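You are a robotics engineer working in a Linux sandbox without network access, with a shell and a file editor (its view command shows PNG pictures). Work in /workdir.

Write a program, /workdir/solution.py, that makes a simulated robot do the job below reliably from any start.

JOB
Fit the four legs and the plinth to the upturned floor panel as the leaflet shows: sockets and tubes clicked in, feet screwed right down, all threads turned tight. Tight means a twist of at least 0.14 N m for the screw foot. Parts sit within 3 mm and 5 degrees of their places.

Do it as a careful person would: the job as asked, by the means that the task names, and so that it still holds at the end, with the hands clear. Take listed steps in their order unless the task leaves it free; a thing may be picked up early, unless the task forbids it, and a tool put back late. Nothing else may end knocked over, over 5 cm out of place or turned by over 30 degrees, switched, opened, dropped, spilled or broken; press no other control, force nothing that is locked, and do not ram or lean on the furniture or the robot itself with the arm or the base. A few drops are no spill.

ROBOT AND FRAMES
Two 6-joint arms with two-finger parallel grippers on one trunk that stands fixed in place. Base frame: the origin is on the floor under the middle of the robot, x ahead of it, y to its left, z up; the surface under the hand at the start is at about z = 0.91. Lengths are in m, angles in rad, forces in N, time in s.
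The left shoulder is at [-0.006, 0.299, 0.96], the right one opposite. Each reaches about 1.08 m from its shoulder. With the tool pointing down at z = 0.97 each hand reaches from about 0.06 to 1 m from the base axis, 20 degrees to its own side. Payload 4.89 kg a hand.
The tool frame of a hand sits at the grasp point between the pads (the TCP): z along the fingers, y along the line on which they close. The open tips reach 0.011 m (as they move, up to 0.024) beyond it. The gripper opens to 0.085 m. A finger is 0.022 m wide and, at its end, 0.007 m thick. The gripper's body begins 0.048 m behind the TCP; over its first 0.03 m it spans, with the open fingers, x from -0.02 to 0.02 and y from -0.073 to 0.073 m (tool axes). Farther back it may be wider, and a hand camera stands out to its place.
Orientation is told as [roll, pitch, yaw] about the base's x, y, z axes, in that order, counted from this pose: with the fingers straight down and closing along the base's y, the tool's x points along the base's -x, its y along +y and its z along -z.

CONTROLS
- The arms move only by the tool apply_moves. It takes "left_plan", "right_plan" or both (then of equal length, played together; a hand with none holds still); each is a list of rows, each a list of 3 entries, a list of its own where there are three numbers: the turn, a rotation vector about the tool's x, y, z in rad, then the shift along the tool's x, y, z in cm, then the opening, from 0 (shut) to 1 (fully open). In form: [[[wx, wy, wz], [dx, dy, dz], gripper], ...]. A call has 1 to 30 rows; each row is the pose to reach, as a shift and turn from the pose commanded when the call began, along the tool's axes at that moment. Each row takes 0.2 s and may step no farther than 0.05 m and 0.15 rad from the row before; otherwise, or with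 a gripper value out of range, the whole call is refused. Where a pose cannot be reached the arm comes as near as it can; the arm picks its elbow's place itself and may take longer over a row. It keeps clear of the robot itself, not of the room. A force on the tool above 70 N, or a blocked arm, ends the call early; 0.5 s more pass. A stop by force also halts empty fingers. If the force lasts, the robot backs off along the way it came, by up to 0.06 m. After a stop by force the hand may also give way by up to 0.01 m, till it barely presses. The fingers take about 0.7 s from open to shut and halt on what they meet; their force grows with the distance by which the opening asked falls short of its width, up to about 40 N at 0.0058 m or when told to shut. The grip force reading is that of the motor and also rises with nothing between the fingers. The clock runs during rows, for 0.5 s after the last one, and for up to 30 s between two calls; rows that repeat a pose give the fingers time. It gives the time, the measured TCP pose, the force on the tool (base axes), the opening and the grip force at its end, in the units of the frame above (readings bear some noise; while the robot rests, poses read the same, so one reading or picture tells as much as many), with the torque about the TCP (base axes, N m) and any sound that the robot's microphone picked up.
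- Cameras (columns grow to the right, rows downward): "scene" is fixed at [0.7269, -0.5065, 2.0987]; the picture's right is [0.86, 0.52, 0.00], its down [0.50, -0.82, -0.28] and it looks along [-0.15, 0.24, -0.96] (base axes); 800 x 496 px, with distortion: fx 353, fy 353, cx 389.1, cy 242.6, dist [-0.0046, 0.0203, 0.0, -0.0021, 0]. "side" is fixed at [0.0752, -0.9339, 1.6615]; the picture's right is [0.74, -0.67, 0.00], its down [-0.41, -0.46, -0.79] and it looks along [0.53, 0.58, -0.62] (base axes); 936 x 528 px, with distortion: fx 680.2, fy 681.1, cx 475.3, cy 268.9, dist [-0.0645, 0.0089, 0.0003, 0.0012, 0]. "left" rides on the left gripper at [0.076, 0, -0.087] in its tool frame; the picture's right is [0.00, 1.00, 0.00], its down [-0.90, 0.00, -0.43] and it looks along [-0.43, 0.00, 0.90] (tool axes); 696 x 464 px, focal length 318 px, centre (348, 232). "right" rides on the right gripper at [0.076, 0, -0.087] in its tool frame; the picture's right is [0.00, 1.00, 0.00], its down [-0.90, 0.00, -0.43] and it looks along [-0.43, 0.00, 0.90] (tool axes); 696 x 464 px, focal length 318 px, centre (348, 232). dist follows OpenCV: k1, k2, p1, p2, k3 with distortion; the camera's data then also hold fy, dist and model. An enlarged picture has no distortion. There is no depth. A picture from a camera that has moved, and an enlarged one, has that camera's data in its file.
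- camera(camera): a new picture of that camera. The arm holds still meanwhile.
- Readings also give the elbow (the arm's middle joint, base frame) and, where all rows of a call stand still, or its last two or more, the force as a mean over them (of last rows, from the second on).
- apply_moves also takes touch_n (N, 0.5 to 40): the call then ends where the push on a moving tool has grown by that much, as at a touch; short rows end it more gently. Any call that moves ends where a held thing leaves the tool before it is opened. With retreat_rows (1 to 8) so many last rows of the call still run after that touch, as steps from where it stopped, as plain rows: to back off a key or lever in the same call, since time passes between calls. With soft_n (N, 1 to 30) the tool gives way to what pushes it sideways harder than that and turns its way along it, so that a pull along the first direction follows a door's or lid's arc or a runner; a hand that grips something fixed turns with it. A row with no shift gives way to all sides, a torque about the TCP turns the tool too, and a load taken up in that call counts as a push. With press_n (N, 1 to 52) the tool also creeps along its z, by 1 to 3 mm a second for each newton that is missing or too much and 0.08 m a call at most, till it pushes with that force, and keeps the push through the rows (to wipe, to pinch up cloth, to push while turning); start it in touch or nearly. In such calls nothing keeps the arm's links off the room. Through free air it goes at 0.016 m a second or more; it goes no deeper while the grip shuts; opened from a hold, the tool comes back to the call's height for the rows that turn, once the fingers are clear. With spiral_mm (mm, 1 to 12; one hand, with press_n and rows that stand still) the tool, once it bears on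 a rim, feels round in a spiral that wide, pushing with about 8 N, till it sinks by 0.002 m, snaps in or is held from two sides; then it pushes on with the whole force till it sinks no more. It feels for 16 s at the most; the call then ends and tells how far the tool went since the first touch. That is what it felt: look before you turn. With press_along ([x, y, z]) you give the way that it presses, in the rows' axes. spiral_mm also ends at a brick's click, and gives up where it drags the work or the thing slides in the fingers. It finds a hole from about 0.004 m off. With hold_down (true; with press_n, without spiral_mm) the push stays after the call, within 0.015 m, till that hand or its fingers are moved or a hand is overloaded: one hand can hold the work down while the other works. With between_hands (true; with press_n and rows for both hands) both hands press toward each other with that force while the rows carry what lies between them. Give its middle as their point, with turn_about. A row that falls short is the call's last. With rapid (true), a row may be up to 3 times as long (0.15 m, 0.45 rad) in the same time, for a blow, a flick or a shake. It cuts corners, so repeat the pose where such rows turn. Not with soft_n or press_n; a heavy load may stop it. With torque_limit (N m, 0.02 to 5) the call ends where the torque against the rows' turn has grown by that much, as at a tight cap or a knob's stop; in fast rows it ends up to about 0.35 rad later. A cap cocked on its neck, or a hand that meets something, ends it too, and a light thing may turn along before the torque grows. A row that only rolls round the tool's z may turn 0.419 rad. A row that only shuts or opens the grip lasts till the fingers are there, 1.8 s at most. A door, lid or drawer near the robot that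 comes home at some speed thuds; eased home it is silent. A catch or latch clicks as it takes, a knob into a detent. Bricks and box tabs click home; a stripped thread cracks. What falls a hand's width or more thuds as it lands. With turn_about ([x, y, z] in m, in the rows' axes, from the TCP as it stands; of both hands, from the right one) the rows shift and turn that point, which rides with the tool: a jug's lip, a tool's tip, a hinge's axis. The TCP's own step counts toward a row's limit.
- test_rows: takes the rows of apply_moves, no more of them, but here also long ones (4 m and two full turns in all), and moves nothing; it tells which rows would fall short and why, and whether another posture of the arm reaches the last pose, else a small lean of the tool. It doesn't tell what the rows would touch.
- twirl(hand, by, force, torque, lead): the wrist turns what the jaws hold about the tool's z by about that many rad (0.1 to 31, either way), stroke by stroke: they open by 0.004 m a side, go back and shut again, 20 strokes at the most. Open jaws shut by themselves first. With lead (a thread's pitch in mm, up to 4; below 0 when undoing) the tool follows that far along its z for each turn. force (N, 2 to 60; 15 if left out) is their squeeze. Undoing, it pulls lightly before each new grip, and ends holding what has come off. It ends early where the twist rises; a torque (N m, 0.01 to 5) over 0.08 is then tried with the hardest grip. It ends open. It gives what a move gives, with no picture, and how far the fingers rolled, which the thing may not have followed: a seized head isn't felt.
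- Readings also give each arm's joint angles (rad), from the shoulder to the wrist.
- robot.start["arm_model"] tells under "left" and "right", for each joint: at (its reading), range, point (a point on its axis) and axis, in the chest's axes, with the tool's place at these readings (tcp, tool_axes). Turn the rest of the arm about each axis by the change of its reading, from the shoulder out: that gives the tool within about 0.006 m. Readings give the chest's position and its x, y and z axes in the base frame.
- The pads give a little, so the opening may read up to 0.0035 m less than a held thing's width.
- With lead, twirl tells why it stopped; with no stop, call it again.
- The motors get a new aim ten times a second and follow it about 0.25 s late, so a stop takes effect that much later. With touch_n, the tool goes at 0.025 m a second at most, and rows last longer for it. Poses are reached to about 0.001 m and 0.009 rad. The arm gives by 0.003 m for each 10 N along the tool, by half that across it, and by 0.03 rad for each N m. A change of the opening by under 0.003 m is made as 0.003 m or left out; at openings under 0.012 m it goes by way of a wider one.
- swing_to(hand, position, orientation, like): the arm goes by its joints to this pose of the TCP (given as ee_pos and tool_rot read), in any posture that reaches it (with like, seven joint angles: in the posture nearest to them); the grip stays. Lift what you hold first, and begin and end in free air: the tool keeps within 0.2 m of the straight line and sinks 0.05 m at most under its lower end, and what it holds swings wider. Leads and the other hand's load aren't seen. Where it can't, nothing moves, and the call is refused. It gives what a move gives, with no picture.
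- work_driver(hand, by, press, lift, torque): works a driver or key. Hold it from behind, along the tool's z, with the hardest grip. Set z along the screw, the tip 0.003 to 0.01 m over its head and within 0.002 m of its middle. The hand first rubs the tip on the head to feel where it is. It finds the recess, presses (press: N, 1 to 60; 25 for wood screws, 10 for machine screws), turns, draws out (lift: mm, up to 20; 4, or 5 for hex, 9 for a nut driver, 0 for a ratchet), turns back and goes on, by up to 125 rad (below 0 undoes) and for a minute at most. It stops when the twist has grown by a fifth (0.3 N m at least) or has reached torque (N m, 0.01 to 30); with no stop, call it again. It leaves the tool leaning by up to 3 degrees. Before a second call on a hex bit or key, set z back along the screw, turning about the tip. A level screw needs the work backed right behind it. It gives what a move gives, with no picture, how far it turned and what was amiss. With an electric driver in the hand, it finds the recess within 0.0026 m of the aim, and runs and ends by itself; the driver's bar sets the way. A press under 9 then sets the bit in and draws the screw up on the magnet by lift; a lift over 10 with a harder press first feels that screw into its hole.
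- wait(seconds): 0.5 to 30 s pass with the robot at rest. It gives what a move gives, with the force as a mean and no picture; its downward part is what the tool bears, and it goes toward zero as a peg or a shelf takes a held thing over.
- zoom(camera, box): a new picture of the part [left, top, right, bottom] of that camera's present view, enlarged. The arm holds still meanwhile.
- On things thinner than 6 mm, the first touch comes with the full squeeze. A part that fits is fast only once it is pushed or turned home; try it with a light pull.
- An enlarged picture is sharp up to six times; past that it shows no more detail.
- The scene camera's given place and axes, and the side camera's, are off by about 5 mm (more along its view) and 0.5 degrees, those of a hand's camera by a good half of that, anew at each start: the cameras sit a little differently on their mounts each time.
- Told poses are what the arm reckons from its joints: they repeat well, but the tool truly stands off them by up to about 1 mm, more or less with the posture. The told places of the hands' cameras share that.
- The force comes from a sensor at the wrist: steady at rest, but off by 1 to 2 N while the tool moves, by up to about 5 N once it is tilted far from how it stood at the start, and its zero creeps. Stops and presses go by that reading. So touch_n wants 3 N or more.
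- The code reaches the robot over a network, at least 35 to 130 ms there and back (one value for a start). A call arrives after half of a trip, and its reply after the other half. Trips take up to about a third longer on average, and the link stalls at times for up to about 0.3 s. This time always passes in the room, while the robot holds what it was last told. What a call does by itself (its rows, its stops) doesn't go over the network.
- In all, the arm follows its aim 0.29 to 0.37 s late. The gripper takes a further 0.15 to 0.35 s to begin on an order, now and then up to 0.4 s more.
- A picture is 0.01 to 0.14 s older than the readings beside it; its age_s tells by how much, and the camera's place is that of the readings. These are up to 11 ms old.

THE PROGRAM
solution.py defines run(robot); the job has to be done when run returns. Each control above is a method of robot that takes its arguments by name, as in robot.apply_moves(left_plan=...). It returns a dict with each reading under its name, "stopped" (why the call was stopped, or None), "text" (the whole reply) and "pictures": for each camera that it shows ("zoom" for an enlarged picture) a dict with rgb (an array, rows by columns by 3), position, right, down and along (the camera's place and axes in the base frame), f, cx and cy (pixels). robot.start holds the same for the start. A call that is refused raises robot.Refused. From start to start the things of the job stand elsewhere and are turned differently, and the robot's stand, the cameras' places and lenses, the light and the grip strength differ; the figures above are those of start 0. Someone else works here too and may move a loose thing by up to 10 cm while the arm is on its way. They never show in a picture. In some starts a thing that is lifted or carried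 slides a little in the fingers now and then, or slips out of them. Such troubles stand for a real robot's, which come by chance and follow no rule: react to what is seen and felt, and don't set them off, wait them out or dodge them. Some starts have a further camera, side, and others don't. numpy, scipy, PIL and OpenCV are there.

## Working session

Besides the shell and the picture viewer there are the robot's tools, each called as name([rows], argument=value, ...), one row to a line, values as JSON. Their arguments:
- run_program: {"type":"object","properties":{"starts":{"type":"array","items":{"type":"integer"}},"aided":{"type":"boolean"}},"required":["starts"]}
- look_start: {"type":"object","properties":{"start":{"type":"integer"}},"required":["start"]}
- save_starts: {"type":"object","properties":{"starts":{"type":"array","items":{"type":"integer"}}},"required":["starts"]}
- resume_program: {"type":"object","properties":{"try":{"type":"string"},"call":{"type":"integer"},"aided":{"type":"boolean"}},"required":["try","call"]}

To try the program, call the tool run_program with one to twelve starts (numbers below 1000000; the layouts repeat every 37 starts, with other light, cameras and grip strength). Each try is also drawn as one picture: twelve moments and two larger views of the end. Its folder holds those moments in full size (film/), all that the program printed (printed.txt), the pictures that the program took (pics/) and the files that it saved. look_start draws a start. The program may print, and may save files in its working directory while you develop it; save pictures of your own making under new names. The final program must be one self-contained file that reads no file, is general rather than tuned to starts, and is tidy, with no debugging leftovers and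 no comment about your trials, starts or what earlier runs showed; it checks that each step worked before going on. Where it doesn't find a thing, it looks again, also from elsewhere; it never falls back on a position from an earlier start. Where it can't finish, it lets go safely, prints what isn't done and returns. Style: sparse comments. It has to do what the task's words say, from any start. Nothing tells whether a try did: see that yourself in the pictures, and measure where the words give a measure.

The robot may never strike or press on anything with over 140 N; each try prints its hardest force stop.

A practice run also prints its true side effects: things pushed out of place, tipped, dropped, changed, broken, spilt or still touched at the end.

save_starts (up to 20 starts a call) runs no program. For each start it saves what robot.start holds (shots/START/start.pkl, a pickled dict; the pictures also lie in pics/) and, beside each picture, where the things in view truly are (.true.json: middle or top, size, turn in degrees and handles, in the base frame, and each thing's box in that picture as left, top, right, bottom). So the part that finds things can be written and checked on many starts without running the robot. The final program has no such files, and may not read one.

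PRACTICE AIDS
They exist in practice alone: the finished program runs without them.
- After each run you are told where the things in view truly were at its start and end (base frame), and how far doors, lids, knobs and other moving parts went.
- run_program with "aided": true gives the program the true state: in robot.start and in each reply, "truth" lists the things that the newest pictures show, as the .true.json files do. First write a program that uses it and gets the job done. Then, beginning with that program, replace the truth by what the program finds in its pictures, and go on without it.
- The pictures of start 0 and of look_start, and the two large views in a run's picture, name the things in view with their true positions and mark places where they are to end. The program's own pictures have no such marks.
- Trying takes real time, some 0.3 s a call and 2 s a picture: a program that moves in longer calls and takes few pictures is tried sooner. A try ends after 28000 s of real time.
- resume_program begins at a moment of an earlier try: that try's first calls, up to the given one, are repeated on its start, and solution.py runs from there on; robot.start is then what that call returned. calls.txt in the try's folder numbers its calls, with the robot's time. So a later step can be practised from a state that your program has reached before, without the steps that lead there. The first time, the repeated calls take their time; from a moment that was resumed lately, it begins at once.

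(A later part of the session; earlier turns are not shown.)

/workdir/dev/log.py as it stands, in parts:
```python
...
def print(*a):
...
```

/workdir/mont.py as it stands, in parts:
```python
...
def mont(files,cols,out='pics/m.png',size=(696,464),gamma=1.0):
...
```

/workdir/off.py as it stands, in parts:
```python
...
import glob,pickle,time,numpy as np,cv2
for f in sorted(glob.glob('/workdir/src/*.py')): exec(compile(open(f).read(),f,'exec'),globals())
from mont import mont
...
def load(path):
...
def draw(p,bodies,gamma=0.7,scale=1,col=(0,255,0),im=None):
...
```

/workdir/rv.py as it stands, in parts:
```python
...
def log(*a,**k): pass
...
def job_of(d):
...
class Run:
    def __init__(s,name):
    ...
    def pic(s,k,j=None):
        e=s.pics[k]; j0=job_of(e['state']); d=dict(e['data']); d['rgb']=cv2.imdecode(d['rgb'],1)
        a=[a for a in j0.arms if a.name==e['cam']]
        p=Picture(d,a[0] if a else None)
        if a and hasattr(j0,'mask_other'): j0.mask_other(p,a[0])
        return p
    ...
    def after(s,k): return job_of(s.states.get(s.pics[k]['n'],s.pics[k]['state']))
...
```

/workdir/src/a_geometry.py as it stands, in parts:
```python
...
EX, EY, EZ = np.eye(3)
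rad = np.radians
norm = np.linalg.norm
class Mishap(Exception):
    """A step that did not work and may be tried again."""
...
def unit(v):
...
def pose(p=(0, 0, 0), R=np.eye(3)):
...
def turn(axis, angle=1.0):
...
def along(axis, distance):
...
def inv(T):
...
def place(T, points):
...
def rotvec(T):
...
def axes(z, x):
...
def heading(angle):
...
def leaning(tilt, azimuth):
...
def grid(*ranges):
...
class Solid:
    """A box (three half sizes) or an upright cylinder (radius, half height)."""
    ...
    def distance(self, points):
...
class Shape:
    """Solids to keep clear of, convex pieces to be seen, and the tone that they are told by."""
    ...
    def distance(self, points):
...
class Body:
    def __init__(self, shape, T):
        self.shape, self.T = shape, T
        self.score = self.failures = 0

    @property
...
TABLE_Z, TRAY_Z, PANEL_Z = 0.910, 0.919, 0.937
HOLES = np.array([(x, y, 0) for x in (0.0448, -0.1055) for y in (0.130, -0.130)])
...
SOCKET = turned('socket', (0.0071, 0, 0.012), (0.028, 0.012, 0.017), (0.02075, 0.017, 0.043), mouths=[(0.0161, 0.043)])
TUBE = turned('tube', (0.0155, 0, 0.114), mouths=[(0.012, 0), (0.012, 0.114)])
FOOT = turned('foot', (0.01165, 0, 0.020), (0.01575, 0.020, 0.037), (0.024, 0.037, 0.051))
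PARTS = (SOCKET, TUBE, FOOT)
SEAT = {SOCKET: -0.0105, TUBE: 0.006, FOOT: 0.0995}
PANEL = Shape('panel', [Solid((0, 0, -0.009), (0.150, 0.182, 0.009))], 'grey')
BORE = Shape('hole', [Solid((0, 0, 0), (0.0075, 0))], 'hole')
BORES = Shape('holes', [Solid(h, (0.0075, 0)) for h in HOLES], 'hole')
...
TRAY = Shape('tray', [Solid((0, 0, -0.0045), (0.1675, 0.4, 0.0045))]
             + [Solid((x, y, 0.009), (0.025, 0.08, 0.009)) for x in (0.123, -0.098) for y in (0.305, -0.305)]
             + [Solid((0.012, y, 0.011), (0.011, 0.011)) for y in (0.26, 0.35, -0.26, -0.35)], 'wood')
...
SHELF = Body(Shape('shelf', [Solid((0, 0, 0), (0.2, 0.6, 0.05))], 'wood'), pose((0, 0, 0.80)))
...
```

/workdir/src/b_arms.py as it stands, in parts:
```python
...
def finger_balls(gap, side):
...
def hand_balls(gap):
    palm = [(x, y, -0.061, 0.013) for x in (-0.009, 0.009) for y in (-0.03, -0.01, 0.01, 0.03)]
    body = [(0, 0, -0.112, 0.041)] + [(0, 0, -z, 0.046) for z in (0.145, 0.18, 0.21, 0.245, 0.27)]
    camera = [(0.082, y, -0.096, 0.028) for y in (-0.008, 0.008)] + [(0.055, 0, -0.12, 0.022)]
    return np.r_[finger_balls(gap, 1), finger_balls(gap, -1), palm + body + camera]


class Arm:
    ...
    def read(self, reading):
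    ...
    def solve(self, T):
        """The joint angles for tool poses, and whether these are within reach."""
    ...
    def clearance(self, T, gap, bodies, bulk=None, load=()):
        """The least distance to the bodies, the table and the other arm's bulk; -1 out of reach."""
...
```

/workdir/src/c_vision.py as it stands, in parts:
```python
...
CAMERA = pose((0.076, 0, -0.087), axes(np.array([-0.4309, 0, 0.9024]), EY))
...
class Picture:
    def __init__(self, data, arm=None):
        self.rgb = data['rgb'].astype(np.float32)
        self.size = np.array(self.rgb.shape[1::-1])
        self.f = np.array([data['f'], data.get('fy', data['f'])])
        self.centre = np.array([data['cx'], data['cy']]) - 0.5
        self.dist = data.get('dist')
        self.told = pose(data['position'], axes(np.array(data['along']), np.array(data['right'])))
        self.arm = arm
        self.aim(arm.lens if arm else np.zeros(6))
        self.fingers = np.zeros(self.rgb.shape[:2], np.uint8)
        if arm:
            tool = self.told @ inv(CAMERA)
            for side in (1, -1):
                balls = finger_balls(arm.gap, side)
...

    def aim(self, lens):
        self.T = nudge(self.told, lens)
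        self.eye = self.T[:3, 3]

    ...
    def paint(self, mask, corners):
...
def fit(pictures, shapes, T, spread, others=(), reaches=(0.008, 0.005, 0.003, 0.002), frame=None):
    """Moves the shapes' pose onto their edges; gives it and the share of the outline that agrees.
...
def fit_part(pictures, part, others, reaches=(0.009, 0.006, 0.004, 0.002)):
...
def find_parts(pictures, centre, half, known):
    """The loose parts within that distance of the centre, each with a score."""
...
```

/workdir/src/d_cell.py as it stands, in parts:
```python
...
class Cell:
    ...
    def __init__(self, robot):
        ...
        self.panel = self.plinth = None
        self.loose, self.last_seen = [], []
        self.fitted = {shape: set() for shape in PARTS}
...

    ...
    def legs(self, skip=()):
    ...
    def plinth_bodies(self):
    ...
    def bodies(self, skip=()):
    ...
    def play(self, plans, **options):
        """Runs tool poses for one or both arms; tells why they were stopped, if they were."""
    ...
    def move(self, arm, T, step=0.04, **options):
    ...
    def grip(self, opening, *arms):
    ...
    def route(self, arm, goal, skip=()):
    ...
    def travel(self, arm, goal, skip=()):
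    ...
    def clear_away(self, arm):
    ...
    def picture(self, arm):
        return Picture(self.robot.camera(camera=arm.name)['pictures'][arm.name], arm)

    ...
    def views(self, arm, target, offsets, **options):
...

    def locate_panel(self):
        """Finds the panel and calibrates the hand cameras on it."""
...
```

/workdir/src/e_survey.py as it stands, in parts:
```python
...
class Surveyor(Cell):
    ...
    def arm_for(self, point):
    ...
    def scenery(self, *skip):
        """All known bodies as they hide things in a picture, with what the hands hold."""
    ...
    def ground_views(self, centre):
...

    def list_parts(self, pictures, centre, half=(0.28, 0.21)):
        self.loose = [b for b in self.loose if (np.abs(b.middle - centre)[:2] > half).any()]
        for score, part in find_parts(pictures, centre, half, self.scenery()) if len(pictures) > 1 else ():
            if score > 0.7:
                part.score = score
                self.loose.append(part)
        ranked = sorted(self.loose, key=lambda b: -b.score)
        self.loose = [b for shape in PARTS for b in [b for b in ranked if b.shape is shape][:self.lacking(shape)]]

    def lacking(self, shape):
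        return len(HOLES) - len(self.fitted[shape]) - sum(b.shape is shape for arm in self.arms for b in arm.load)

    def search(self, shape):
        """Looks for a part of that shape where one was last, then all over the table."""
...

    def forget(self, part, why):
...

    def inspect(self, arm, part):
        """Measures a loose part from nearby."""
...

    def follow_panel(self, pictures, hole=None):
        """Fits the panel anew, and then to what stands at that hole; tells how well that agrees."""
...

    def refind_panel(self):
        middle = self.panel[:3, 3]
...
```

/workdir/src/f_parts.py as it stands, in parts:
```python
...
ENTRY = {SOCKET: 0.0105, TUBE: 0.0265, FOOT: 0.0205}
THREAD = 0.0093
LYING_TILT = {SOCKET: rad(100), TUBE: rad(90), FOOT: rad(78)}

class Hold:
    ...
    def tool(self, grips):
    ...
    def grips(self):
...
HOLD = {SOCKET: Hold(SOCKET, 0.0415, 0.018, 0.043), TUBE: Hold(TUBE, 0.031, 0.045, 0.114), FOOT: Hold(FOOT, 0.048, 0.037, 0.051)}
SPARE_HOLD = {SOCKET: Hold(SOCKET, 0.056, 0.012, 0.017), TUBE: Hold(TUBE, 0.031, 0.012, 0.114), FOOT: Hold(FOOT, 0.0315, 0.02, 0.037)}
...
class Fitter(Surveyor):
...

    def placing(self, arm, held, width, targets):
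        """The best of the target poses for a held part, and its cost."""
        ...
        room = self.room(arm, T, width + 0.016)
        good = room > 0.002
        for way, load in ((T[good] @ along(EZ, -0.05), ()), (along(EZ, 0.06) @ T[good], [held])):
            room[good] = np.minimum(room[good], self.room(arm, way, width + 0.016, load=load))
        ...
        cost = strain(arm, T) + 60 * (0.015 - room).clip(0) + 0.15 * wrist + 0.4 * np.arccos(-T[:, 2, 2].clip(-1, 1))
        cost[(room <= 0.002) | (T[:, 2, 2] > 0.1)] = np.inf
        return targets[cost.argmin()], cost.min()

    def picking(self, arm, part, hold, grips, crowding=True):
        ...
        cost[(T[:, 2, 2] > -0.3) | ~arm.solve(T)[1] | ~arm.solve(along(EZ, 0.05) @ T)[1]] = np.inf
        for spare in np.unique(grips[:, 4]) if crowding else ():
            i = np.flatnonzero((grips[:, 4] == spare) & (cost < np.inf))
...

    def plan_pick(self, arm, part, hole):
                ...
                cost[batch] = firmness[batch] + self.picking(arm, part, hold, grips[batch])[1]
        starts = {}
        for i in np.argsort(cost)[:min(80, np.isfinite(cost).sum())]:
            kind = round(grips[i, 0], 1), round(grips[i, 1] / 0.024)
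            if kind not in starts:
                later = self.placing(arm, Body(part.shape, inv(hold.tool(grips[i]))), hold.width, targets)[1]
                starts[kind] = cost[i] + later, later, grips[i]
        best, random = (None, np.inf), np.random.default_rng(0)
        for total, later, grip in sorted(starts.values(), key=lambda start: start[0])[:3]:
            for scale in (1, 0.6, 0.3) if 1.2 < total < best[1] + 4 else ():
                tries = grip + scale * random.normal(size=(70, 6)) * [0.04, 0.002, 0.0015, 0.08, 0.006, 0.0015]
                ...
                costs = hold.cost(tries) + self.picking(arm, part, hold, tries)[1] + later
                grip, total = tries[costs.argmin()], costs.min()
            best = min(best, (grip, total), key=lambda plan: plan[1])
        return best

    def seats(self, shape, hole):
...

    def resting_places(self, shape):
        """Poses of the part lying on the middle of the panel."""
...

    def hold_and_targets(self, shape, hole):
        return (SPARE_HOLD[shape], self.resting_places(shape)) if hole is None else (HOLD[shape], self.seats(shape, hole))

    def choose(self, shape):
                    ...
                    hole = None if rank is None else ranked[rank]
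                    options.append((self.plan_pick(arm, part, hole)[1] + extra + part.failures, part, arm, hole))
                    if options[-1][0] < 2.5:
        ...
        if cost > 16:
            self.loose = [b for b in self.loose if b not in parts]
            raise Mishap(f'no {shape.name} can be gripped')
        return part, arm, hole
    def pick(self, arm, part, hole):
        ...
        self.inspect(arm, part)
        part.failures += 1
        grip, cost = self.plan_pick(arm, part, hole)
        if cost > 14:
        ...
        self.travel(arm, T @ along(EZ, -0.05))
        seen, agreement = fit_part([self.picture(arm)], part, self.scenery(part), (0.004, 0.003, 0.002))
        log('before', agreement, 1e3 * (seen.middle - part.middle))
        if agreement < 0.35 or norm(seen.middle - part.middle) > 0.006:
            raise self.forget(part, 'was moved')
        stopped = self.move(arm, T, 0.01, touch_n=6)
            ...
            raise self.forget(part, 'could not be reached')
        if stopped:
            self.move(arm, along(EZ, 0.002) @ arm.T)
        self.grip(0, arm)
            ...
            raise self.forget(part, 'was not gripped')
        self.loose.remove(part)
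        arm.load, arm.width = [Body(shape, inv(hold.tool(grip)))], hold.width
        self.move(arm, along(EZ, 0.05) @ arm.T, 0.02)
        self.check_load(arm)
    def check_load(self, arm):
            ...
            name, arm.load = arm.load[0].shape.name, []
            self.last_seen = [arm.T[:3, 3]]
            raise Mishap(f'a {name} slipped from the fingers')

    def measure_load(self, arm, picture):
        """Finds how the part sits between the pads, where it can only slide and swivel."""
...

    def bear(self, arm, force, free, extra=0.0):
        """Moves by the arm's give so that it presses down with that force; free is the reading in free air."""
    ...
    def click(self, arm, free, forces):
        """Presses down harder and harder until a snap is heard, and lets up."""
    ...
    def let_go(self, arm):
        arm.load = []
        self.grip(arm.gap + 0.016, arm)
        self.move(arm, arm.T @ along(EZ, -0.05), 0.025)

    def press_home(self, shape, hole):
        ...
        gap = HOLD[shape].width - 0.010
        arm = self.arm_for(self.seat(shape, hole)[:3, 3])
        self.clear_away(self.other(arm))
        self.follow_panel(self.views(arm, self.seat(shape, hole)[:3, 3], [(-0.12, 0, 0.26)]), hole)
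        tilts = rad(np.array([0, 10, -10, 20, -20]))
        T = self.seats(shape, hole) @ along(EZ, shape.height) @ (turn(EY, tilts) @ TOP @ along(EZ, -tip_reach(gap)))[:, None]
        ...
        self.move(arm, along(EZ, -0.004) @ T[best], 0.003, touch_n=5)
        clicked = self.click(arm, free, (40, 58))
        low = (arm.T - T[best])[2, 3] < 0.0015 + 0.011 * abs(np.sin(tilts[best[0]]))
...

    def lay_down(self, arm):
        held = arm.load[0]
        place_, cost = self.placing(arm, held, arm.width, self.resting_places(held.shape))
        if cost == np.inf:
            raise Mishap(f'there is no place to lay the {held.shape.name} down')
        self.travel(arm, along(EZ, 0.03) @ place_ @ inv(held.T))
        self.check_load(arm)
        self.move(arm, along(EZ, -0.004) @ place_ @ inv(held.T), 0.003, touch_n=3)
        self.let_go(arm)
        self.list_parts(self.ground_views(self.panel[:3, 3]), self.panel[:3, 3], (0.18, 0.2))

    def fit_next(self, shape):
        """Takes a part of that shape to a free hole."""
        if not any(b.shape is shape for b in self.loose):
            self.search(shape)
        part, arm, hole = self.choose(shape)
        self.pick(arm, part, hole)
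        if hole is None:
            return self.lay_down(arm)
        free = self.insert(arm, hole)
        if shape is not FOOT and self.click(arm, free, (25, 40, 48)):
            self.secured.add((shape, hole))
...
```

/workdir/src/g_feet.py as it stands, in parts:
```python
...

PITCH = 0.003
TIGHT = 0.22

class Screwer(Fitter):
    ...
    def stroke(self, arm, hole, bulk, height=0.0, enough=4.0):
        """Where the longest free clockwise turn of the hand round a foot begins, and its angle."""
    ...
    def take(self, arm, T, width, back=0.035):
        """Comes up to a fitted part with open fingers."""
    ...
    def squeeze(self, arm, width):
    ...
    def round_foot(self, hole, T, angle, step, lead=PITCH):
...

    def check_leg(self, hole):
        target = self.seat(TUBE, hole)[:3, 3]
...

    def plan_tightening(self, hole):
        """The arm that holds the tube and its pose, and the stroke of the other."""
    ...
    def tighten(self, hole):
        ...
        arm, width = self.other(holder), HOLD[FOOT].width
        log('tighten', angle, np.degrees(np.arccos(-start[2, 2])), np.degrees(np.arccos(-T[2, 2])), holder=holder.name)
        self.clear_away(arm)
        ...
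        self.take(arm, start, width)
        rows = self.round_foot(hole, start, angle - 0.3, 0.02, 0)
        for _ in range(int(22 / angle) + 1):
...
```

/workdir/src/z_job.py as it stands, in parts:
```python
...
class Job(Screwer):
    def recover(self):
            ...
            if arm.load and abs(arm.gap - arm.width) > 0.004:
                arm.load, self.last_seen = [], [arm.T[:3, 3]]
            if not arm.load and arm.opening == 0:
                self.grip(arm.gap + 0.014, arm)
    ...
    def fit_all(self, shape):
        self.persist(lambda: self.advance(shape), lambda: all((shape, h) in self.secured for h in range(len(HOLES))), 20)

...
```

View /workdir/pics/m.png

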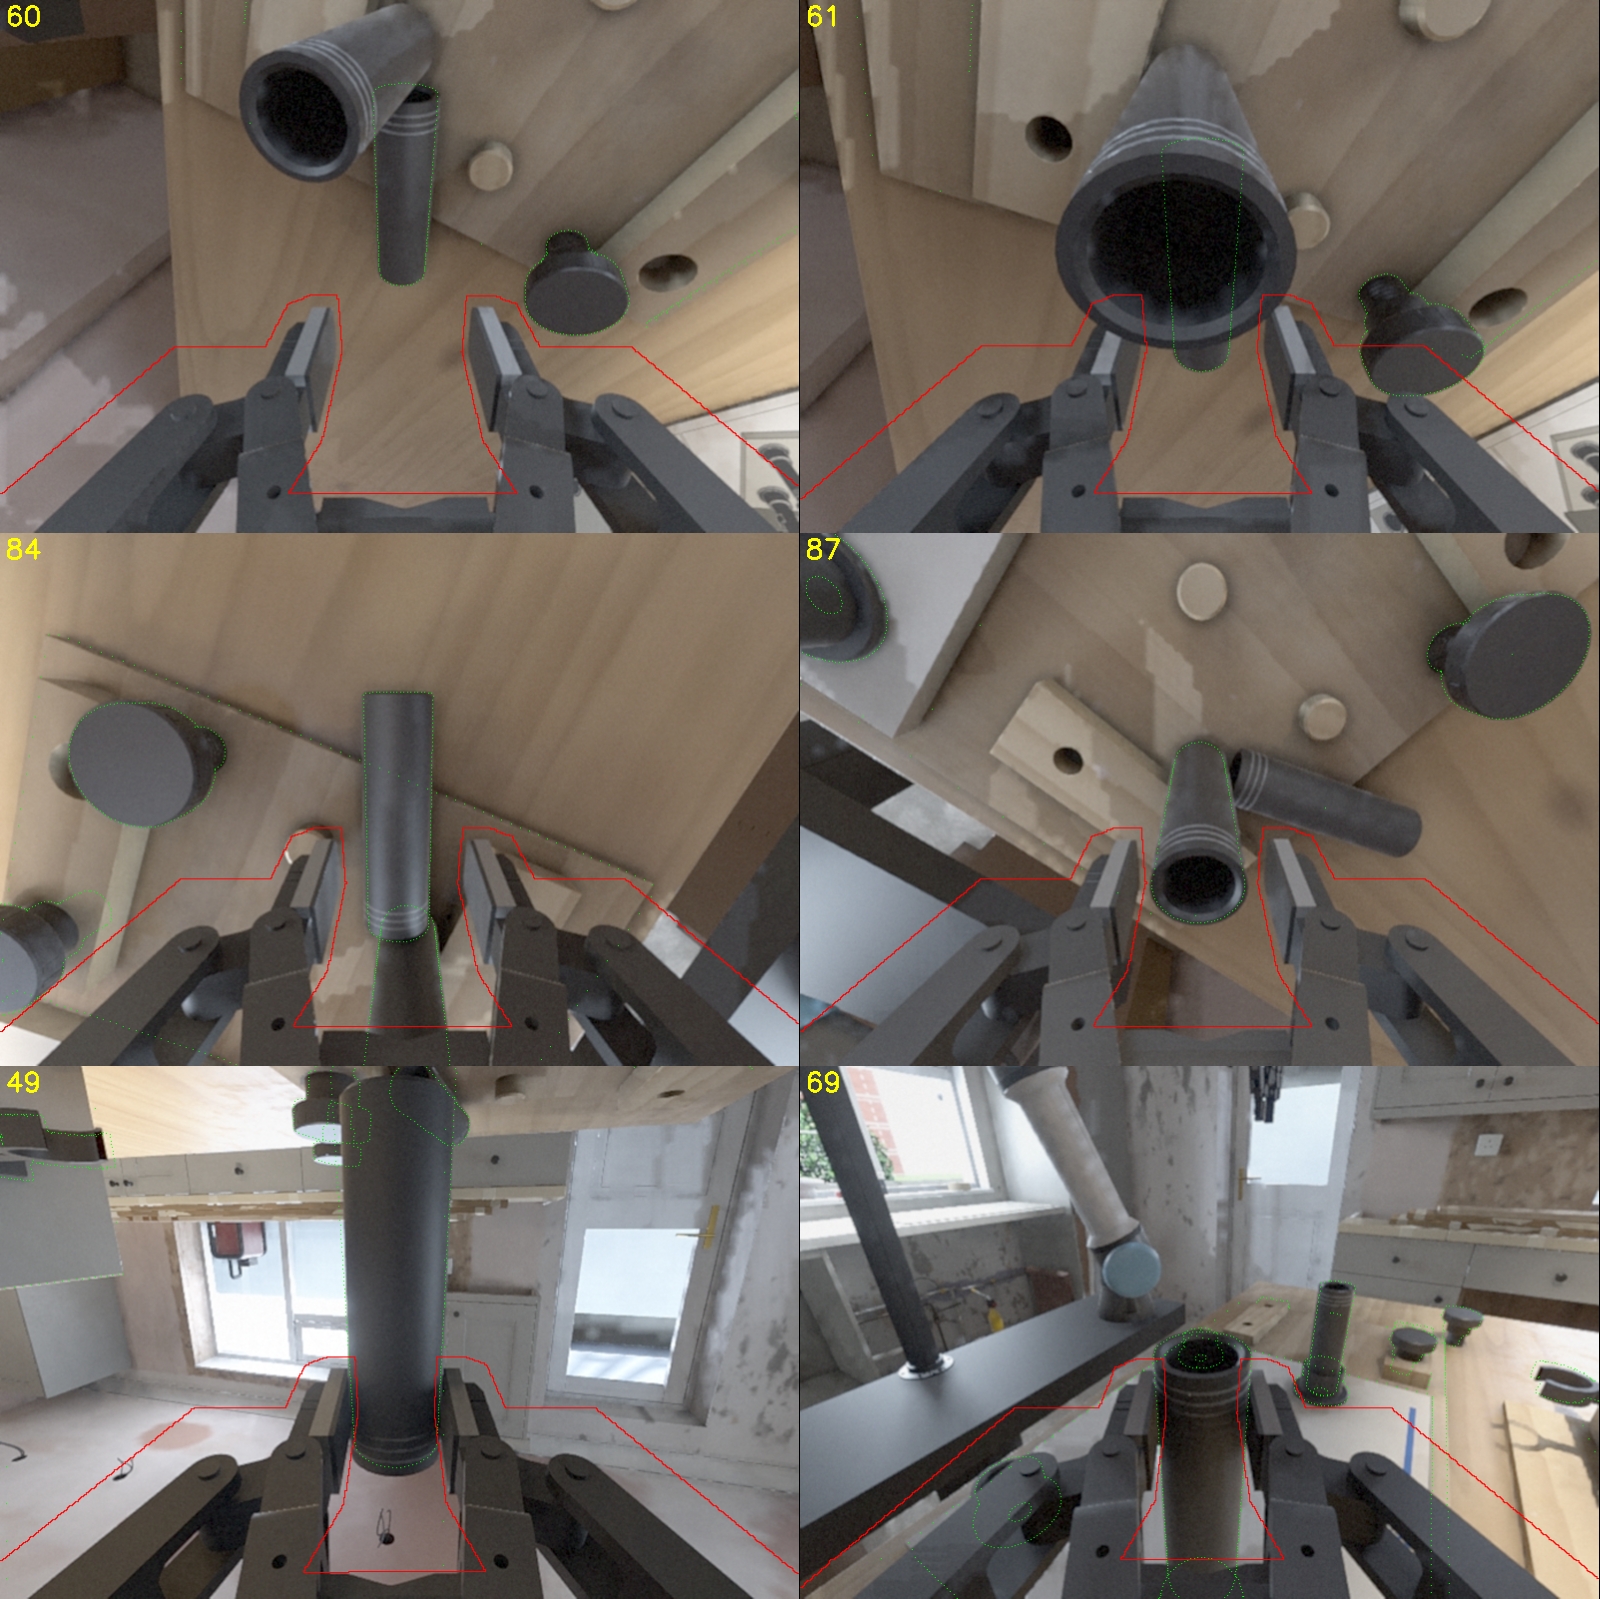

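```bash
cd /workdir && grep -c crack runs/017_*/log.txt; python3 - <<'EOF'
def sub(p,*pairs):
    p='/workdir/src/'+p; s=open(p).read()
    for a,b in pairs:
        if isinstance(a,tuple):
            i=s.index(a[0]); j=s.index(a[1],i) if a[1] else len(s); s=s[:i]+b+s[j:]
        else:
            assert a in s,a; s=s.replace(a,b)
    open(p,'w').write(s)
open('/workdir/ed.py','w').write('''def sub(p,*pairs):
    p='/workdir/src/'+p; s=open(p).read()
    for a,b in pairs:
        if isinstance(a,tuple):
            i=s.index(a[0]); j=s.index(a[1],i) if a[1] else len(s); s=s[:i]+b+s[j:]
        else:
            assert a in s,a; s=s.replace(a,b)
    open(p,'w').write(s)
''')
sub('b_arms.py',
("    body = [(0, 0, -0.112","    palm += [(x, side * (gap / 2 + y), z, 0.006) for x in (-0.013, 0, 0.013) for side in (1, -1) for y, z in ((0.004, -0.034), (0, -0.044))]\n    body = [(0, 0, -0.112"))
sub('c_vision.py',
("    def __init__(self, data, arm=None):","    def __init__(self, data, arm=None, other=None):"),
(("        if arm:\n            tool = self.told","    def aim("),'''        if arm:
            self.mask_fingers(self.told @ inv(CAMERA), arm.gap)
        if other:
            self.mask_fingers(other.T, other.gap)
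            for ball in np.concatenate(other.balls(other.T, other.gap)):
                if ball[3] > 0.02 and (ball[:3] - self.eye) @ self.T[:3, 2] > ball[3]:
                    self.paint(self.fingers, ball[:3] + ball[3] * heading(np.arange(12) * np.pi / 6) @ axes(ball[:3] - self.eye, self.T[:3, 0]).T)

    def mask_fingers(self, tool, gap):
        for side in (1, -1):
            balls = finger_balls(gap, side)
            boxes = balls[:, None, :3] + grid([-1, 1], [-1, 1], [-1, 1]) * (balls[:, None, 3:] + 0.0015)
            for group in (boxes[:27], boxes[[12, 14, 24, 26, 27, 28]], boxes[27:]):
                self.paint(self.fingers, place(tool, group.reshape(-1, 3)))
        self.paint(self.fingers, place(tool, Solid((0, 0, -0.064), (0.021, 0.06, 0.009)).corners))

'''))
sub('d_cell.py',
("['pictures'][arm.name], arm)","['pictures'][arm.name], arm, self.other(arm))"),
("    def locate_panel(self):",'''    def watch(self, arm, points, bulk, side_on, hiding):
        """Two pictures of the points from different sides, clear of the other arm's bulk."""
        target, other = points.mean(0), self.other(arm)
        g = grid(np.arange(24) * np.pi / 12, rad([42, 58]), [0.19, 0.26])
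        eyes = target + g[:, 2:] * leaning(g[:, 1], g[:, 0])
        rays = (points + np.linspace(0.03, 0.9, 22)[:, None, None, None] * (eyes[:, None] - points)).reshape(-1, 3)
        hand = other.balls(other.T, other.gap)[0]
        hand = hand[hand[:, 3] > 0.005]
        blocked = (norm(rays[:, None] - hand[:, :3], axis=2) < hand[:, 3] + 0.004).any(1)
        for body in hiding:
            blocked |= body.distance(rays) < 0.002
        hidden = blocked.reshape(22, len(eyes), -1).any(0).mean(1)
        i, roll = (grid(range(len(eyes)), np.arange(18) * np.pi / 9)).T
        i = i.astype(int)
        tools = pose(eyes[i], axes(target - eyes[i], heading(roll))) @ turn(EX, -0.2) @ inv(CAMERA)
        q, within = arm.solve(tools)
        cost = 5 * hidden[i] + 8 * g[i, 2] + 1 + tools[:, 2, 2] + np.where(within, 0, np.inf)
        cost[within] += np.where(arm.clearance(tools[within], max(arm.gap, arm.opening), self.bodies(), bulk) > 0.018, 0, np.inf)
        bearing, pictures = heading(g[i, 0]), []
        liking = 2 * (1 - np.abs(bearing @ side_on))
        for _ in range(6):
            total = cost + liking + 0.3 * np.abs(q - arm.solve(arm.T)[0]).max(1)
            best = total.argmin()
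            if total[best] == np.inf or len(pictures) == 2:
                break
            cost[i == i[best]] = np.inf
            if self.route(arm, tools[best]) is not None:
                self.travel(arm, tools[best])
                pictures.append(self.picture(arm))
                liking = 3 * (bearing @ bearing[best]) ** 2
        return pictures

    def locate_panel(self):'''))
sub('e_survey.py',
(("    def list_parts(","    def lacking("),'''    def list_parts(self, pictures, centre, half=(0.28, 0.21)):
        self.loose = [b for b in self.loose if (np.abs(b.middle - centre)[:2] > half).any()]
        for score, part in find_parts(pictures, centre, half, self.scenery()) if len(pictures) > 1 else ():
            if score > 0.7:
                part.score = score
                self.loose.append(part)
        ranked = sorted(self.loose, key=lambda b: -b.score)
        self.loose = [b for shape in PARTS for b in [b for b in ranked if b.shape is shape][:self.lacking(shape)]]
        log('listed', centre, found=[(b.shape.name, round(b.score, 2)) for b in self.loose])

'''),
(("    def search(","    def inspect("),'''    def look_over(self, centre, half=(0.2, 0.2)):
        self.list_parts(self.ground_views(centre), centre, half)

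    def update_stock(self, shape):
        """Looks again where something went amiss, and all over the table if no such part is known."""
        while self.disturbed:
            self.look_over(self.disturbed.pop())
        for x, y in ((0, 0.36), (0, -0.36), (0, 0), (0.3, 0.36), (0.3, -0.36), (0.3, 0), (0, -0.7)):
            if any(b.shape is shape for b in self.loose):
                return
            self.look_over(self.panel[:3, 3] + [x, y, 0], (0.28, 0.21))
        if not any(b.shape is shape for b in self.loose):
            raise Mishap(f'no {shape.name} was found')

    def doubt(self, part, why):
        self.disturbed.append(part.middle)
        return Mishap(f'a {part.shape.name} {why}')

'''),
("self.forget(","self.doubt("),
(("    def follow_panel(","    def refind_panel("),'''    def follow_panel(self, pictures):
        panel, agreement = fit(pictures, [PANEL, BORES], self.panel, (0.006, 0.006, 0, 0, 0, 0.02), self.scenery(PANEL, TRAY))
        log('panel', agreement, 1e3 * (panel - self.panel)[:2, 3])
        if agreement > 0.45:
            self.panel = panel

    def follow_leg(self, pictures, hole):
        """Shifts the panel to where the top of that leg is seen; gives how much too high this is, or None."""
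        self.follow_panel(pictures)
        stack = [shape for shape in PARTS if hole in self.fitted[shape]]
        shape, T = (stack[-1], self.seat(stack[-1], hole)) if stack else (BORE, self.panel @ pose(HOLES[hole]))
        others = self.scenery(PANEL, TRAY, *[(s, hole) for s in stack])
        seen, agreement = max((fit(pictures, [shape], along(EZ, height) @ T, (0.005, 0.005, 0.003 if shape is FOOT else 0.0007, 0, 0, 0),
                                   others, (0.008, 0.005, 0.003, 0.002, 0.0015))
                               for height in ((0, THREAD / 2, THREAD) if shape is FOOT else (0,))), key=lambda f: f[1])
        log('target', agreement, 1e3 * (seen - T)[:3, 3])
        if agreement < 0.35:
            return None
        self.panel = pose((seen - T)[:3, 3] * [1, 1, 0]) @ self.panel
        return (seen - T)[2, 3]

    def check_leg(self, hole):
        """Looks at a leg from two sides; gives the arm nearest to it and how much too high its top is."""
        for _ in range(2):
            top = self.seat(FOOT if hole in self.fitted[TUBE] else TUBE, hole)[:3, 3]
            arm = self.arm_for(top)
            self.clear_away(self.other(arm))
            height = self.follow_leg(self.views(arm, top + 0.02 * EZ, [(-0.16, 0, 0.16), (-0.02, 0.16 * arm.side, 0.16)]), hole)
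            if height is not None:
                return arm, height
            self.refind_panel()
        raise Mishap('a leg is not as it should be')

'''))
sub('d_cell.py',("self.loose, self.last_seen = [], []","self.loose, self.disturbed, self.tried = [], [], []"))
sub('a_geometry.py',("        self.score = self.failures = 0\n","        self.score = 0\n"),("PANEL = Shape('panel'","THREAD, PITCH = 0.0093, 0.003\nPANEL = Shape('panel'"))
sub('f_parts.py',
("THREAD = 0.0093\n",""),
("LYING_TILT = {SOCKET: rad(100), TUBE: rad(90), FOOT: rad(78)}","RESTING_TILTS = {SOCKET: (25, 100), TUBE: (0, 90), FOOT: (0, 78)}"),
("    def placing(self, arm, held, width, targets):","    def placing(self, arm, held, width, targets, margin=0.0):"),
("        good = room > 0.002\n        for way","        good = room > margin\n        for way"),
("cost[(room <= 0.002) | (T[:, 2, 2] > 0.1)] = np.inf","cost[(room <= margin) | (T[:, 2, 2] > 0.3 - 60 * margin)] = np.inf"),
("        for spare in np.unique(grips[:, 4])","        for failed in self.tried:\n            cost += 1.5 * np.exp(-norm(T[:, :3, 3] - failed[:3, 3], axis=1) / 0.03 - norm(T[:, :3, :3] - failed[:3, :3], axis=(1, 2)))\n        for spare in np.unique(grips[:, 4])"),
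("        starts = {}\n","""
        def placing_cost(grip):
            return self.placing(arm, Body(part.shape, inv(hold.tool(grip))), hold.width, targets, 0.003)[1]

        starts = {}
"""),
("                later = self.placing(arm, Body(part.shape, inv(hold.tool(grips[i]))), hold.width, targets)[1]\n","                later = placing_cost(grips[i])\n"),
("            for scale in (1, 0.6, 0.3) if","            best = min(best, (grip, total), key=lambda plan: plan[1])\n            for scale in (1, 0.6, 0.3) if"),
("""                grip, total = tries[costs.argmin()], costs.min()
            best = min(best, (grip, total), key=lambda plan: plan[1])
""","""                grip = tries[costs.argmin()]
                best = min(best, (grip, costs.min() - later + placing_cost(grip)), key=lambda plan: plan[1])
"""),
(("    def resting_places(","    def hold_and_targets("),'''    def resting_places(self, shape, tilts):
        """Poses of the part lying or standing on the middle of the panel."""
        g = grid([-0.03], [0, 0.05, -0.05], np.arange(12) * np.pi / 6, rad(np.r_[tilts, np.negative(tilts)]))
        T = turn(EZ, g[:, 2]) @ turn(EY, g[:, 3]) @ pose(-shape.middle)
        T = self.panel @ pose(np.c_[g[:, :2], -place(T, shape.corners)[..., 2].min(1)]) @ T
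        balls = place(T, shape.balls[:, :3])
        return T[np.min([b.distance(balls).min(1) for b in self.loose + self.legs() + [SHELF]], 0) > 0.022]

'''),
("        return (SPARE_HOLD[shape], self.resting_places(shape)) if hole is None else (HOLD[shape], self.seats(shape, hole))",
 "        if hole is None:\n            return SPARE_HOLD[shape], self.resting_places(shape, RESTING_TILTS[shape][1:])\n        return HOLD[shape], self.seats(shape, hole)"),
(" + extra + part.failures, part"," + extra, part"),
("        part.failures += 1\n",""),
("            self.loose = [b for b in self.loose if b not in parts]\n            raise Mishap(f'no {shape.name} can be gripped')","            raise self.doubt(part, 'cannot be gripped')"),
(("        seen, agreement = fit_part([self.picture(arm)]","        if stopped:\n            self.move(arm, along(EZ, 0.002)"),'''        picture = self.picture(arm)
        seen, agreement = fit_part([picture], part, self.scenery(part), (0.004, 0.003, 0.002))
        shift = norm(np.cross(seen.middle - part.middle, unit(part.middle - picture.eye)))
        log('before', agreement, 1e3 * shift)
        if agreement < 0.4 or shift > 0.004:
            self.tried.append(T)
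            raise self.doubt(part, 'is not where it was')
        self.tried.append(T)
        stopped = self.move(arm, T, 0.01, touch_n=6)
        if stopped and norm((T - arm.T)[:3, 3]) > 0.004:
            log('short', 1e3 * (T - arm.T)[:3, 3])
            raise self.doubt(part, 'could not be reached')
'''),
("""        if agreement < 0.4 or shift > 0.004:
            self.tried.append(T)
            raise self.doubt(part, 'is not where it was')
        self.tried.append(T)
""","""        self.tried.append(T)
        if agreement < 0.4 or shift > 0.004:
            raise self.doubt(part, 'is not where it was')
"""),
("self.forget(","self.doubt("),
("        self.loose.remove(part)\n        arm.load,","        self.loose.remove(part)\n        self.tried.pop()\n        arm.load,"),
("            self.last_seen = [arm.T[:3, 3]]\n","            self.disturbed.append(arm.T[:3, 3])\n"),
(("    def measure_load(","    def bear("),'''    def measure_load(self, arm, pictures):
        """Finds how the part sits between the pads, where it can only slide and swivel."""
        held = arm.load[0]
        others, spread = self.scenery(held, PANEL, TRAY), (0.005, 0.002, 0.005, 0.005, 0.15, 0.005)
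        fits = [fit(pictures, [held.shape], arm.T @ turn(EY, swivel) @ held.T, spread, others, (0.008, 0.005, 0.003, 0.002, 0.0015), arm.T)
                for swivel in (0, 0.15, -0.15, 0.4, -0.4)]
        T, agreement = max(fits, key=lambda f: f[1])
        change = inv(arm.T) @ T @ inv(held.T)
        log('in hand', agreement, 1e3 * change[:3, 3], np.degrees(rotvec(change)), body=Body(held.shape, T))
        if agreement > 0.35:
            held.T = inv(arm.T) @ T
        return agreement > 0.35

    def line_up(self, arm, hole):
        """Brings the held part over its hole, watched by the other hand; gives the pose in which it is seated."""
        held = arm.load[0]
        entry = ENTRY[held.shape]
        for _ in range(3):
            seat, cost = self.placing(arm, held, arm.width, self.seats(held.shape, hole))
            if cost == np.inf:
                raise Mishap(f'the {held.shape.name} cannot be set in as it is held')
            spin, before, T = inv(self.seat(held.shape, hole)) @ seat, held.T, seat @ inv(held.T)
            self.travel(arm, along(EZ, entry + 0.02) @ T)
            self.check_load(arm)
            bulk = np.concatenate([arm.bulk(way) for way in (arm.T, T, T @ along(EZ, -0.05))])
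            points = seat[:3, 3] + (entry + np.array([0, 0.025, 0.05]))[:, None, None] * EZ + 0.015 * heading(np.arange(4) * np.pi / 2)
            hiding = self.legs([(shape, hole) for shape in PARTS]) + self.plinth_bodies()[:1]
            pictures = self.watch(self.other(arm), points.reshape(-1, 3), bulk, T[:3, 1], hiding)
            measured = self.measure_load(arm, pictures)
            height = self.follow_leg(pictures, hole)
            self.check_load(arm)
            if height is None:
                self.refind_panel()
            elif measured and norm(rotvec(inv(before) @ held.T)) < 0.2:
                seat = along(EZ, height) @ self.seat(held.shape, hole) @ spin
                self.move(arm, along(EZ, entry + 0.008) @ seat @ inv(held.T), 0.015)
                return seat
        raise Mishap(f'the {held.shape.name} cannot be lined up with its hole')

    def insert(self, arm, hole):
        """Lowers the held part into its hole until it stands there; gives the force reading in free air."""
        held = arm.load[0]
        entry, bottom = ENTRY[held.shape], THREAD * (held.shape is FOOT)
        for _ in range(3):
            seat, free = self.line_up(arm, hole), arm.force
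            for force in (4, 10, None):
                if force:
                    self.move(arm, along(EZ, bottom - 0.004) @ seat @ inv(held.T), 0.002, touch_n=force)
                else:
                    self.play({arm: [arm.T] * 3}, press_n=10, spiral_mm=4, press_along=(-arm.T[2, :3]).tolist())
                self.check_load(arm)
                offset = (arm.T @ held.T - seat)[:3, 3]
                log('lowered', str(force), 1e3 * offset, arm.force - free)
                if offset[2] < (bottom + 0.004 if force == 4 else entry - 0.005):
                    self.panel = pose(offset * [1, 1, 0]) @ self.panel
                    return free
            self.move(arm, along(EZ, 0.02) @ arm.T)
        raise Mishap(f'the {held.shape.name} does not go into its hole')

'''),
("""        arm = self.arm_for(self.seat(shape, hole)[:3, 3])
        self.clear_away(self.other(arm))
        self.follow_panel(self.views(arm, self.seat(shape, hole)[:3, 3], [(-0.12, 0, 0.26)]), hole)
""","        arm = self.check_leg(hole)[0]\n"),
("self.click(arm, free, (40, 58))","self.click(arm, free, (45, 60, 60))"),
(("    def lay_down(","    def fit_next("),'''    def lay_down(self, arm):
        held = arm.load[0]
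        self.clear_away(self.other(arm))
        places = self.resting_places(held.shape, RESTING_TILTS[held.shape])
        for height in (0, 0.008, 0.02):
            target, cost = self.placing(arm, held, arm.width, along(EZ, height) @ places)
            if cost < np.inf:
                break
        else:
            raise Mishap(f'there is no place to lay the {held.shape.name} down')
        self.travel(arm, along(EZ, 0.03) @ target @ inv(held.T))
        self.check_load(arm)
        self.move(arm, along(EZ, -0.004 - height) @ target @ inv(held.T), 0.003, touch_n=3)
        self.let_go(arm)
        self.disturbed.append(target[:3, 3])

'''),
("        if not any(b.shape is shape for b in self.loose):\n            self.search(shape)\n","        self.update_stock(shape)\n"),
("(25, 40, 48)","(32, 48, 50)"),
)
sub('g_feet.py',("PITCH = 0.003\n",""),
(("    def check_leg(","    def plan_tightening("),'''    def nip(self, arm, hole, free):
        """Turns the gripped foot on in small steps and lets go; tells whether it was tight."""
        for _ in range(9):
            self.play({arm: self.round_foot(hole, arm.T, 0.02, 0.02, 0)[1:]})
            twist = arm.torque[2]
            log('nip', twist - free)
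            if twist - free > TIGHT + 0.03:
                break
        self.grip(HOLD[FOOT].width + 0.014, arm)
        log('twist', twist - arm.torque[2])
        return twist - arm.torque[2] > TIGHT

    def run_down(self, arm, hole, height):
        """Turns the foot until it is down; tells whether it got tight before its tube slipped round."""
        width = HOLD[FOOT].width
        start, angle = self.stroke(arm, hole, self.other(arm).bulk(), height)
        if angle < 1:
            raise Mishap('there is no room to turn a foot')
        log('stroke', angle, np.degrees(np.arccos(-start[2, 2] * 0.99999)), 1e3 * height)
        self.take(arm, start, width)
        done, needed, angle = 0, 2 * np.pi * height / PITCH, angle - 0.2
        while True:
            near = done > needed - 2
            stretch = min(angle, needed + 3 - done if near else needed - 1.5 - done)
            step = 0.1 if near else 0.3 if start[2, 2] < -0.999 else 0.15
            rows = self.round_foot(hole, along(EZ, -min(done * PITCH / (2 * np.pi), height)) @ start, stretch, step)
            if done:
                self.travel_round(arm, hole, rows[0])
            free = arm.torque[2]
            self.squeeze(arm, width)
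            stopped = self.play({arm: rows[1:]}, rapid=True, torque_limit=0.2)
            log('turned', stretch, arm.torque[2] - free, arm.force, stopped=stopped and stopped[:40])
            done += stretch
            if stopped or done > needed + 2.5:
                break
            self.grip(width + 0.014, arm)
        tight = self.nip(arm, hole, free)
        self.move(arm, arm.T @ along(EZ, -0.035))
        return tight

    def travel_round(self, arm, hole, T):
        """Turns the open hand back round the foot to that pose."""
        change = T @ inv(arm.T)
        angle = np.arctan2(change[1, 0], change[0, 0]) % (2 * np.pi)
        self.play({arm: self.round_foot(hole, T, angle, 0.35 if T[2, 2] < -0.999 else 0.15, 0)[::-1]}, rapid=True)

'''),
(("        rows = self.round_foot(hole, start, angle - 0.3",None),'''        rows, tight = self.round_foot(hole, start, angle - 0.45, 0.03, 0), False
        for _ in range(int(12 / angle) + 1):
            free = arm.torque[2]
            self.squeeze(arm, width)
            stopped = self.play({arm: rows[1:]}, torque_limit=0.12)
            log('held turn', np.degrees(rotvec(inv(start) @ arm.T)), stopped=stopped and stopped[:40])
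            tight = self.nip(arm, hole, free)
            if tight:
                break
            self.move(arm, start)
        self.grip(HOLD[TUBE].width + 0.016, holder)
        self.move(arm, arm.T @ along(EZ, -0.035))
        self.clear_away(arm)
        self.move(holder, holder.T @ along(EZ, -0.05))
        return tight

    def screw_down(self, hole):
        arm, height = self.check_leg(hole)
        tight = self.run_down(arm, hole, THREAD if height > 0.75 * THREAD else max(height, 0))
        arm, height = self.check_leg(hole)
        if not tight and self.tighten(hole):
            tight, height = True, self.check_leg(hole)[1]
        if not tight or height > 0.003:
            raise Mishap('a foot is not yet down and tight')
        self.secured.add((FOOT, hole))
'''),
("np.degrees(np.arccos(-start[2, 2])), np.degrees(np.arccos(-T","np.degrees(np.arccos(-start[2, 2] * 0.99999)), np.degrees(np.arccos(-T"))
sub('z_job.py',("                arm.load, self.last_seen = [], [arm.T[:3, 3]]\n","                arm.load = []\n                self.disturbed.append(arm.T[:3, 3])\n"),("range(len(HOLES))), 20)","range(len(HOLES))), 14)"))
EOF
sed -i 's/p=Picture(d,a\[0\] if a else None)/p=Picture(d,a[0],j0.other(a[0])) if a else Picture(d)/; /mask_other/d' rv.py
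cat > t_tmp.py <<'EOF'
from rv import *
r=Run('017_start4'); ims=[]
for k in (82,83,84):
    p=r.pic(k); j=r.after(k); tr=j.furniture[2]
    ims.append(draw(p,[Body(Shape('x',[s]),tr.T) for s in TRAY.solids]+j.loose,gamma=.6,scale=1.15))
j=job_of(r.states[261]); a=j.arms[0]; print(a.T.round(3),a.gap); print([t for t in r.pics[84]['truth'] if 'board' in t['name']], tr.T[:3,3], np.degrees(np.arctan2(tr.T[1,0],tr.T[0,0])))
h,l=a.balls(a.T,a.gap); h=np.r_[h,l]
for b in j.bodies():
    d=b.distance(h[:,:3])-h[:,3]
    if d.min()<.02: print(b.shape.name,d.min().round(4),d.argmin(),h[d.argmin()].round(3))
mont(ims,2,size=(800,533))
EOF
python3 t_tmp.py; ./build.sh dev/log.py; export OMP_NUM_THREADS=1; python3 -c "
from off import *
print([len(h.grips) for h in HOLD.values()])"
```

```text
runs/017_start0/log.txt:0
runs/017_start1/log.txt:0
runs/017_start2/log.txt:0
runs/017_start4/log.txt:0
[[-1.00e+00 -2.00e-03 -1.00e-03  3.60e-01]
 [-2.00e-03  1.00e+00 -0.00e+00  5.60e-01]
 [ 1.00e-03  0.00e+00 -1.00e+00  1.26e+00]
 [ 0.00e+00  0.00e+00  0.00e+00  1.00e+00]] 0.0475
[{'name': 'plinth board', 'centre': [0.841, -0.012, 0.991], 'size': [0.4, 0.083, 0.145], 'yaw': -93.0, 'tilt': 0, 'foot_top_z': [0.919, 1.064]}, {'name': 'leg parts board', 'centre': [0.585, -0.048, 0.925], 'size': [0.8, 0.335, 0.031], 'yaw': -91.0, 'tilt': 0, 'foot_top_z': [0.91, 0.941]}] [ 0.58433331 -0.04852759  0.919     ] -0.8594366926962348
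1659 solution.py
[342, 1015, 724]
```

View /workdir/pics/m.png

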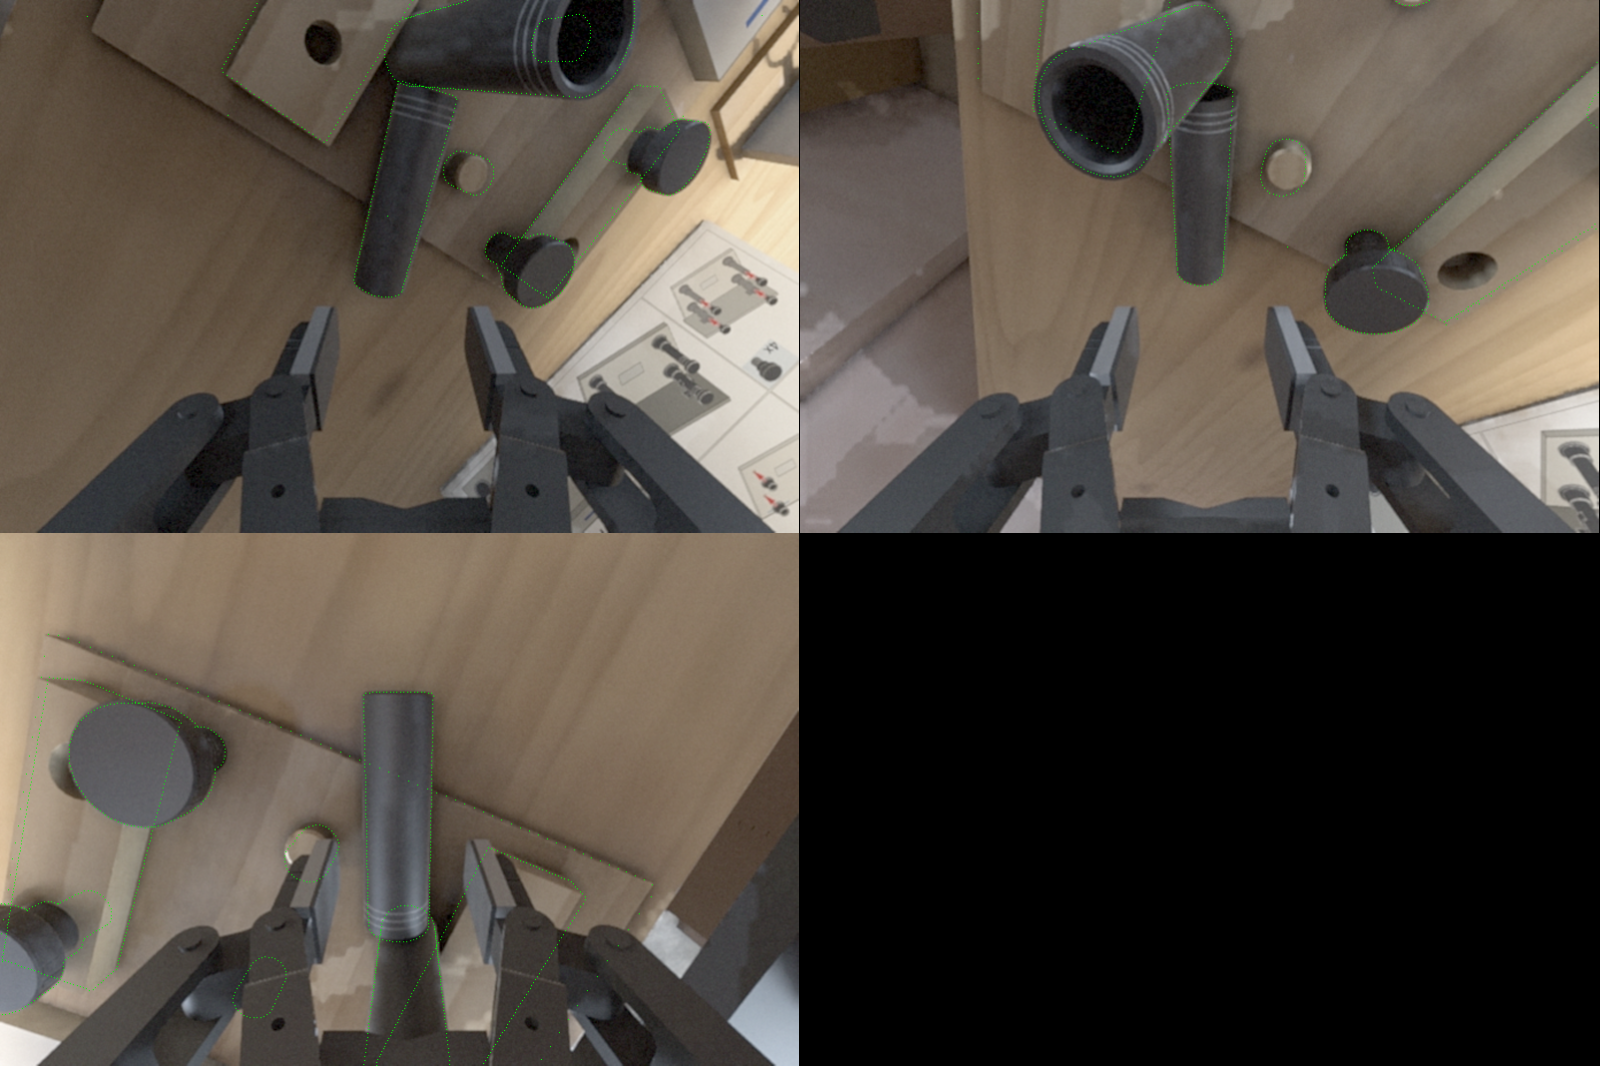

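```bash
cd /workdir && cat > near.py <<'EOF'
from rv import *
r=Run(sys.argv[1]); j=job_of(r.states[int(sys.argv[2])])
for a in j.arms:
    print(a.name,a.T[:3,3].round(4),a.T[:3,2].round(2),a.gap,np.degrees(a.solve(a.T)[0]).round(0))
    h,l=a.balls(a.T,a.gap,a.load); h=np.r_[h,l]
    for b in j.bodies():
        d=b.distance(h[:,:3])-h[:,3]
        if d.min()<.015: print('  ',b.shape.name,d.min().round(4),'ball',d.argmin(),'of',len(h)-len(l),'local',place(inv(a.T),h[d.argmin(),:3][None]).round(3),h[d.argmin(),3])
    print('   table',(h[:,2]-h[:,3]-TABLE_Z)[h[:,0]>.3].min().round(4))
EOF
python3 near.py 017_start4 261; python3 near.py 017_start4 185
```

```text
left [0.3597 0.5596 1.2595] [-0. -0. -1.] 0.0475 [-49. -22.  90.  68.  90. -49.]
   table 0.3273
right [ 0.5565 -0.4345  0.9612] [ 0.09 -0.16 -0.98] 0.0472 [ -13.    2.  118.  128.   98. -126.]
   tray 0.0063 ball 49 of 91 local [[-0.009 -0.035  0.014]] 0.002
   tube 0.0132 ball 82 of 91 local [[ 0.     0.    -0.112]] 0.041
   table 0.0269
left [0.3602 0.5609 1.2568] [ 0. -0. -1.] 0.0482 [-49. -22.  90.  68.  90. -49.]
   table 0.3246
right [ 0.5579 -0.433   0.9587] [ 0.08 -0.17 -0.98] 0.0468 [-13.   3. 118. 128.  98.  55.]
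   tray 0.0034 ball 20 of 91 local [[0.009 0.035 0.014]] 0.002
   table 0.0247
```

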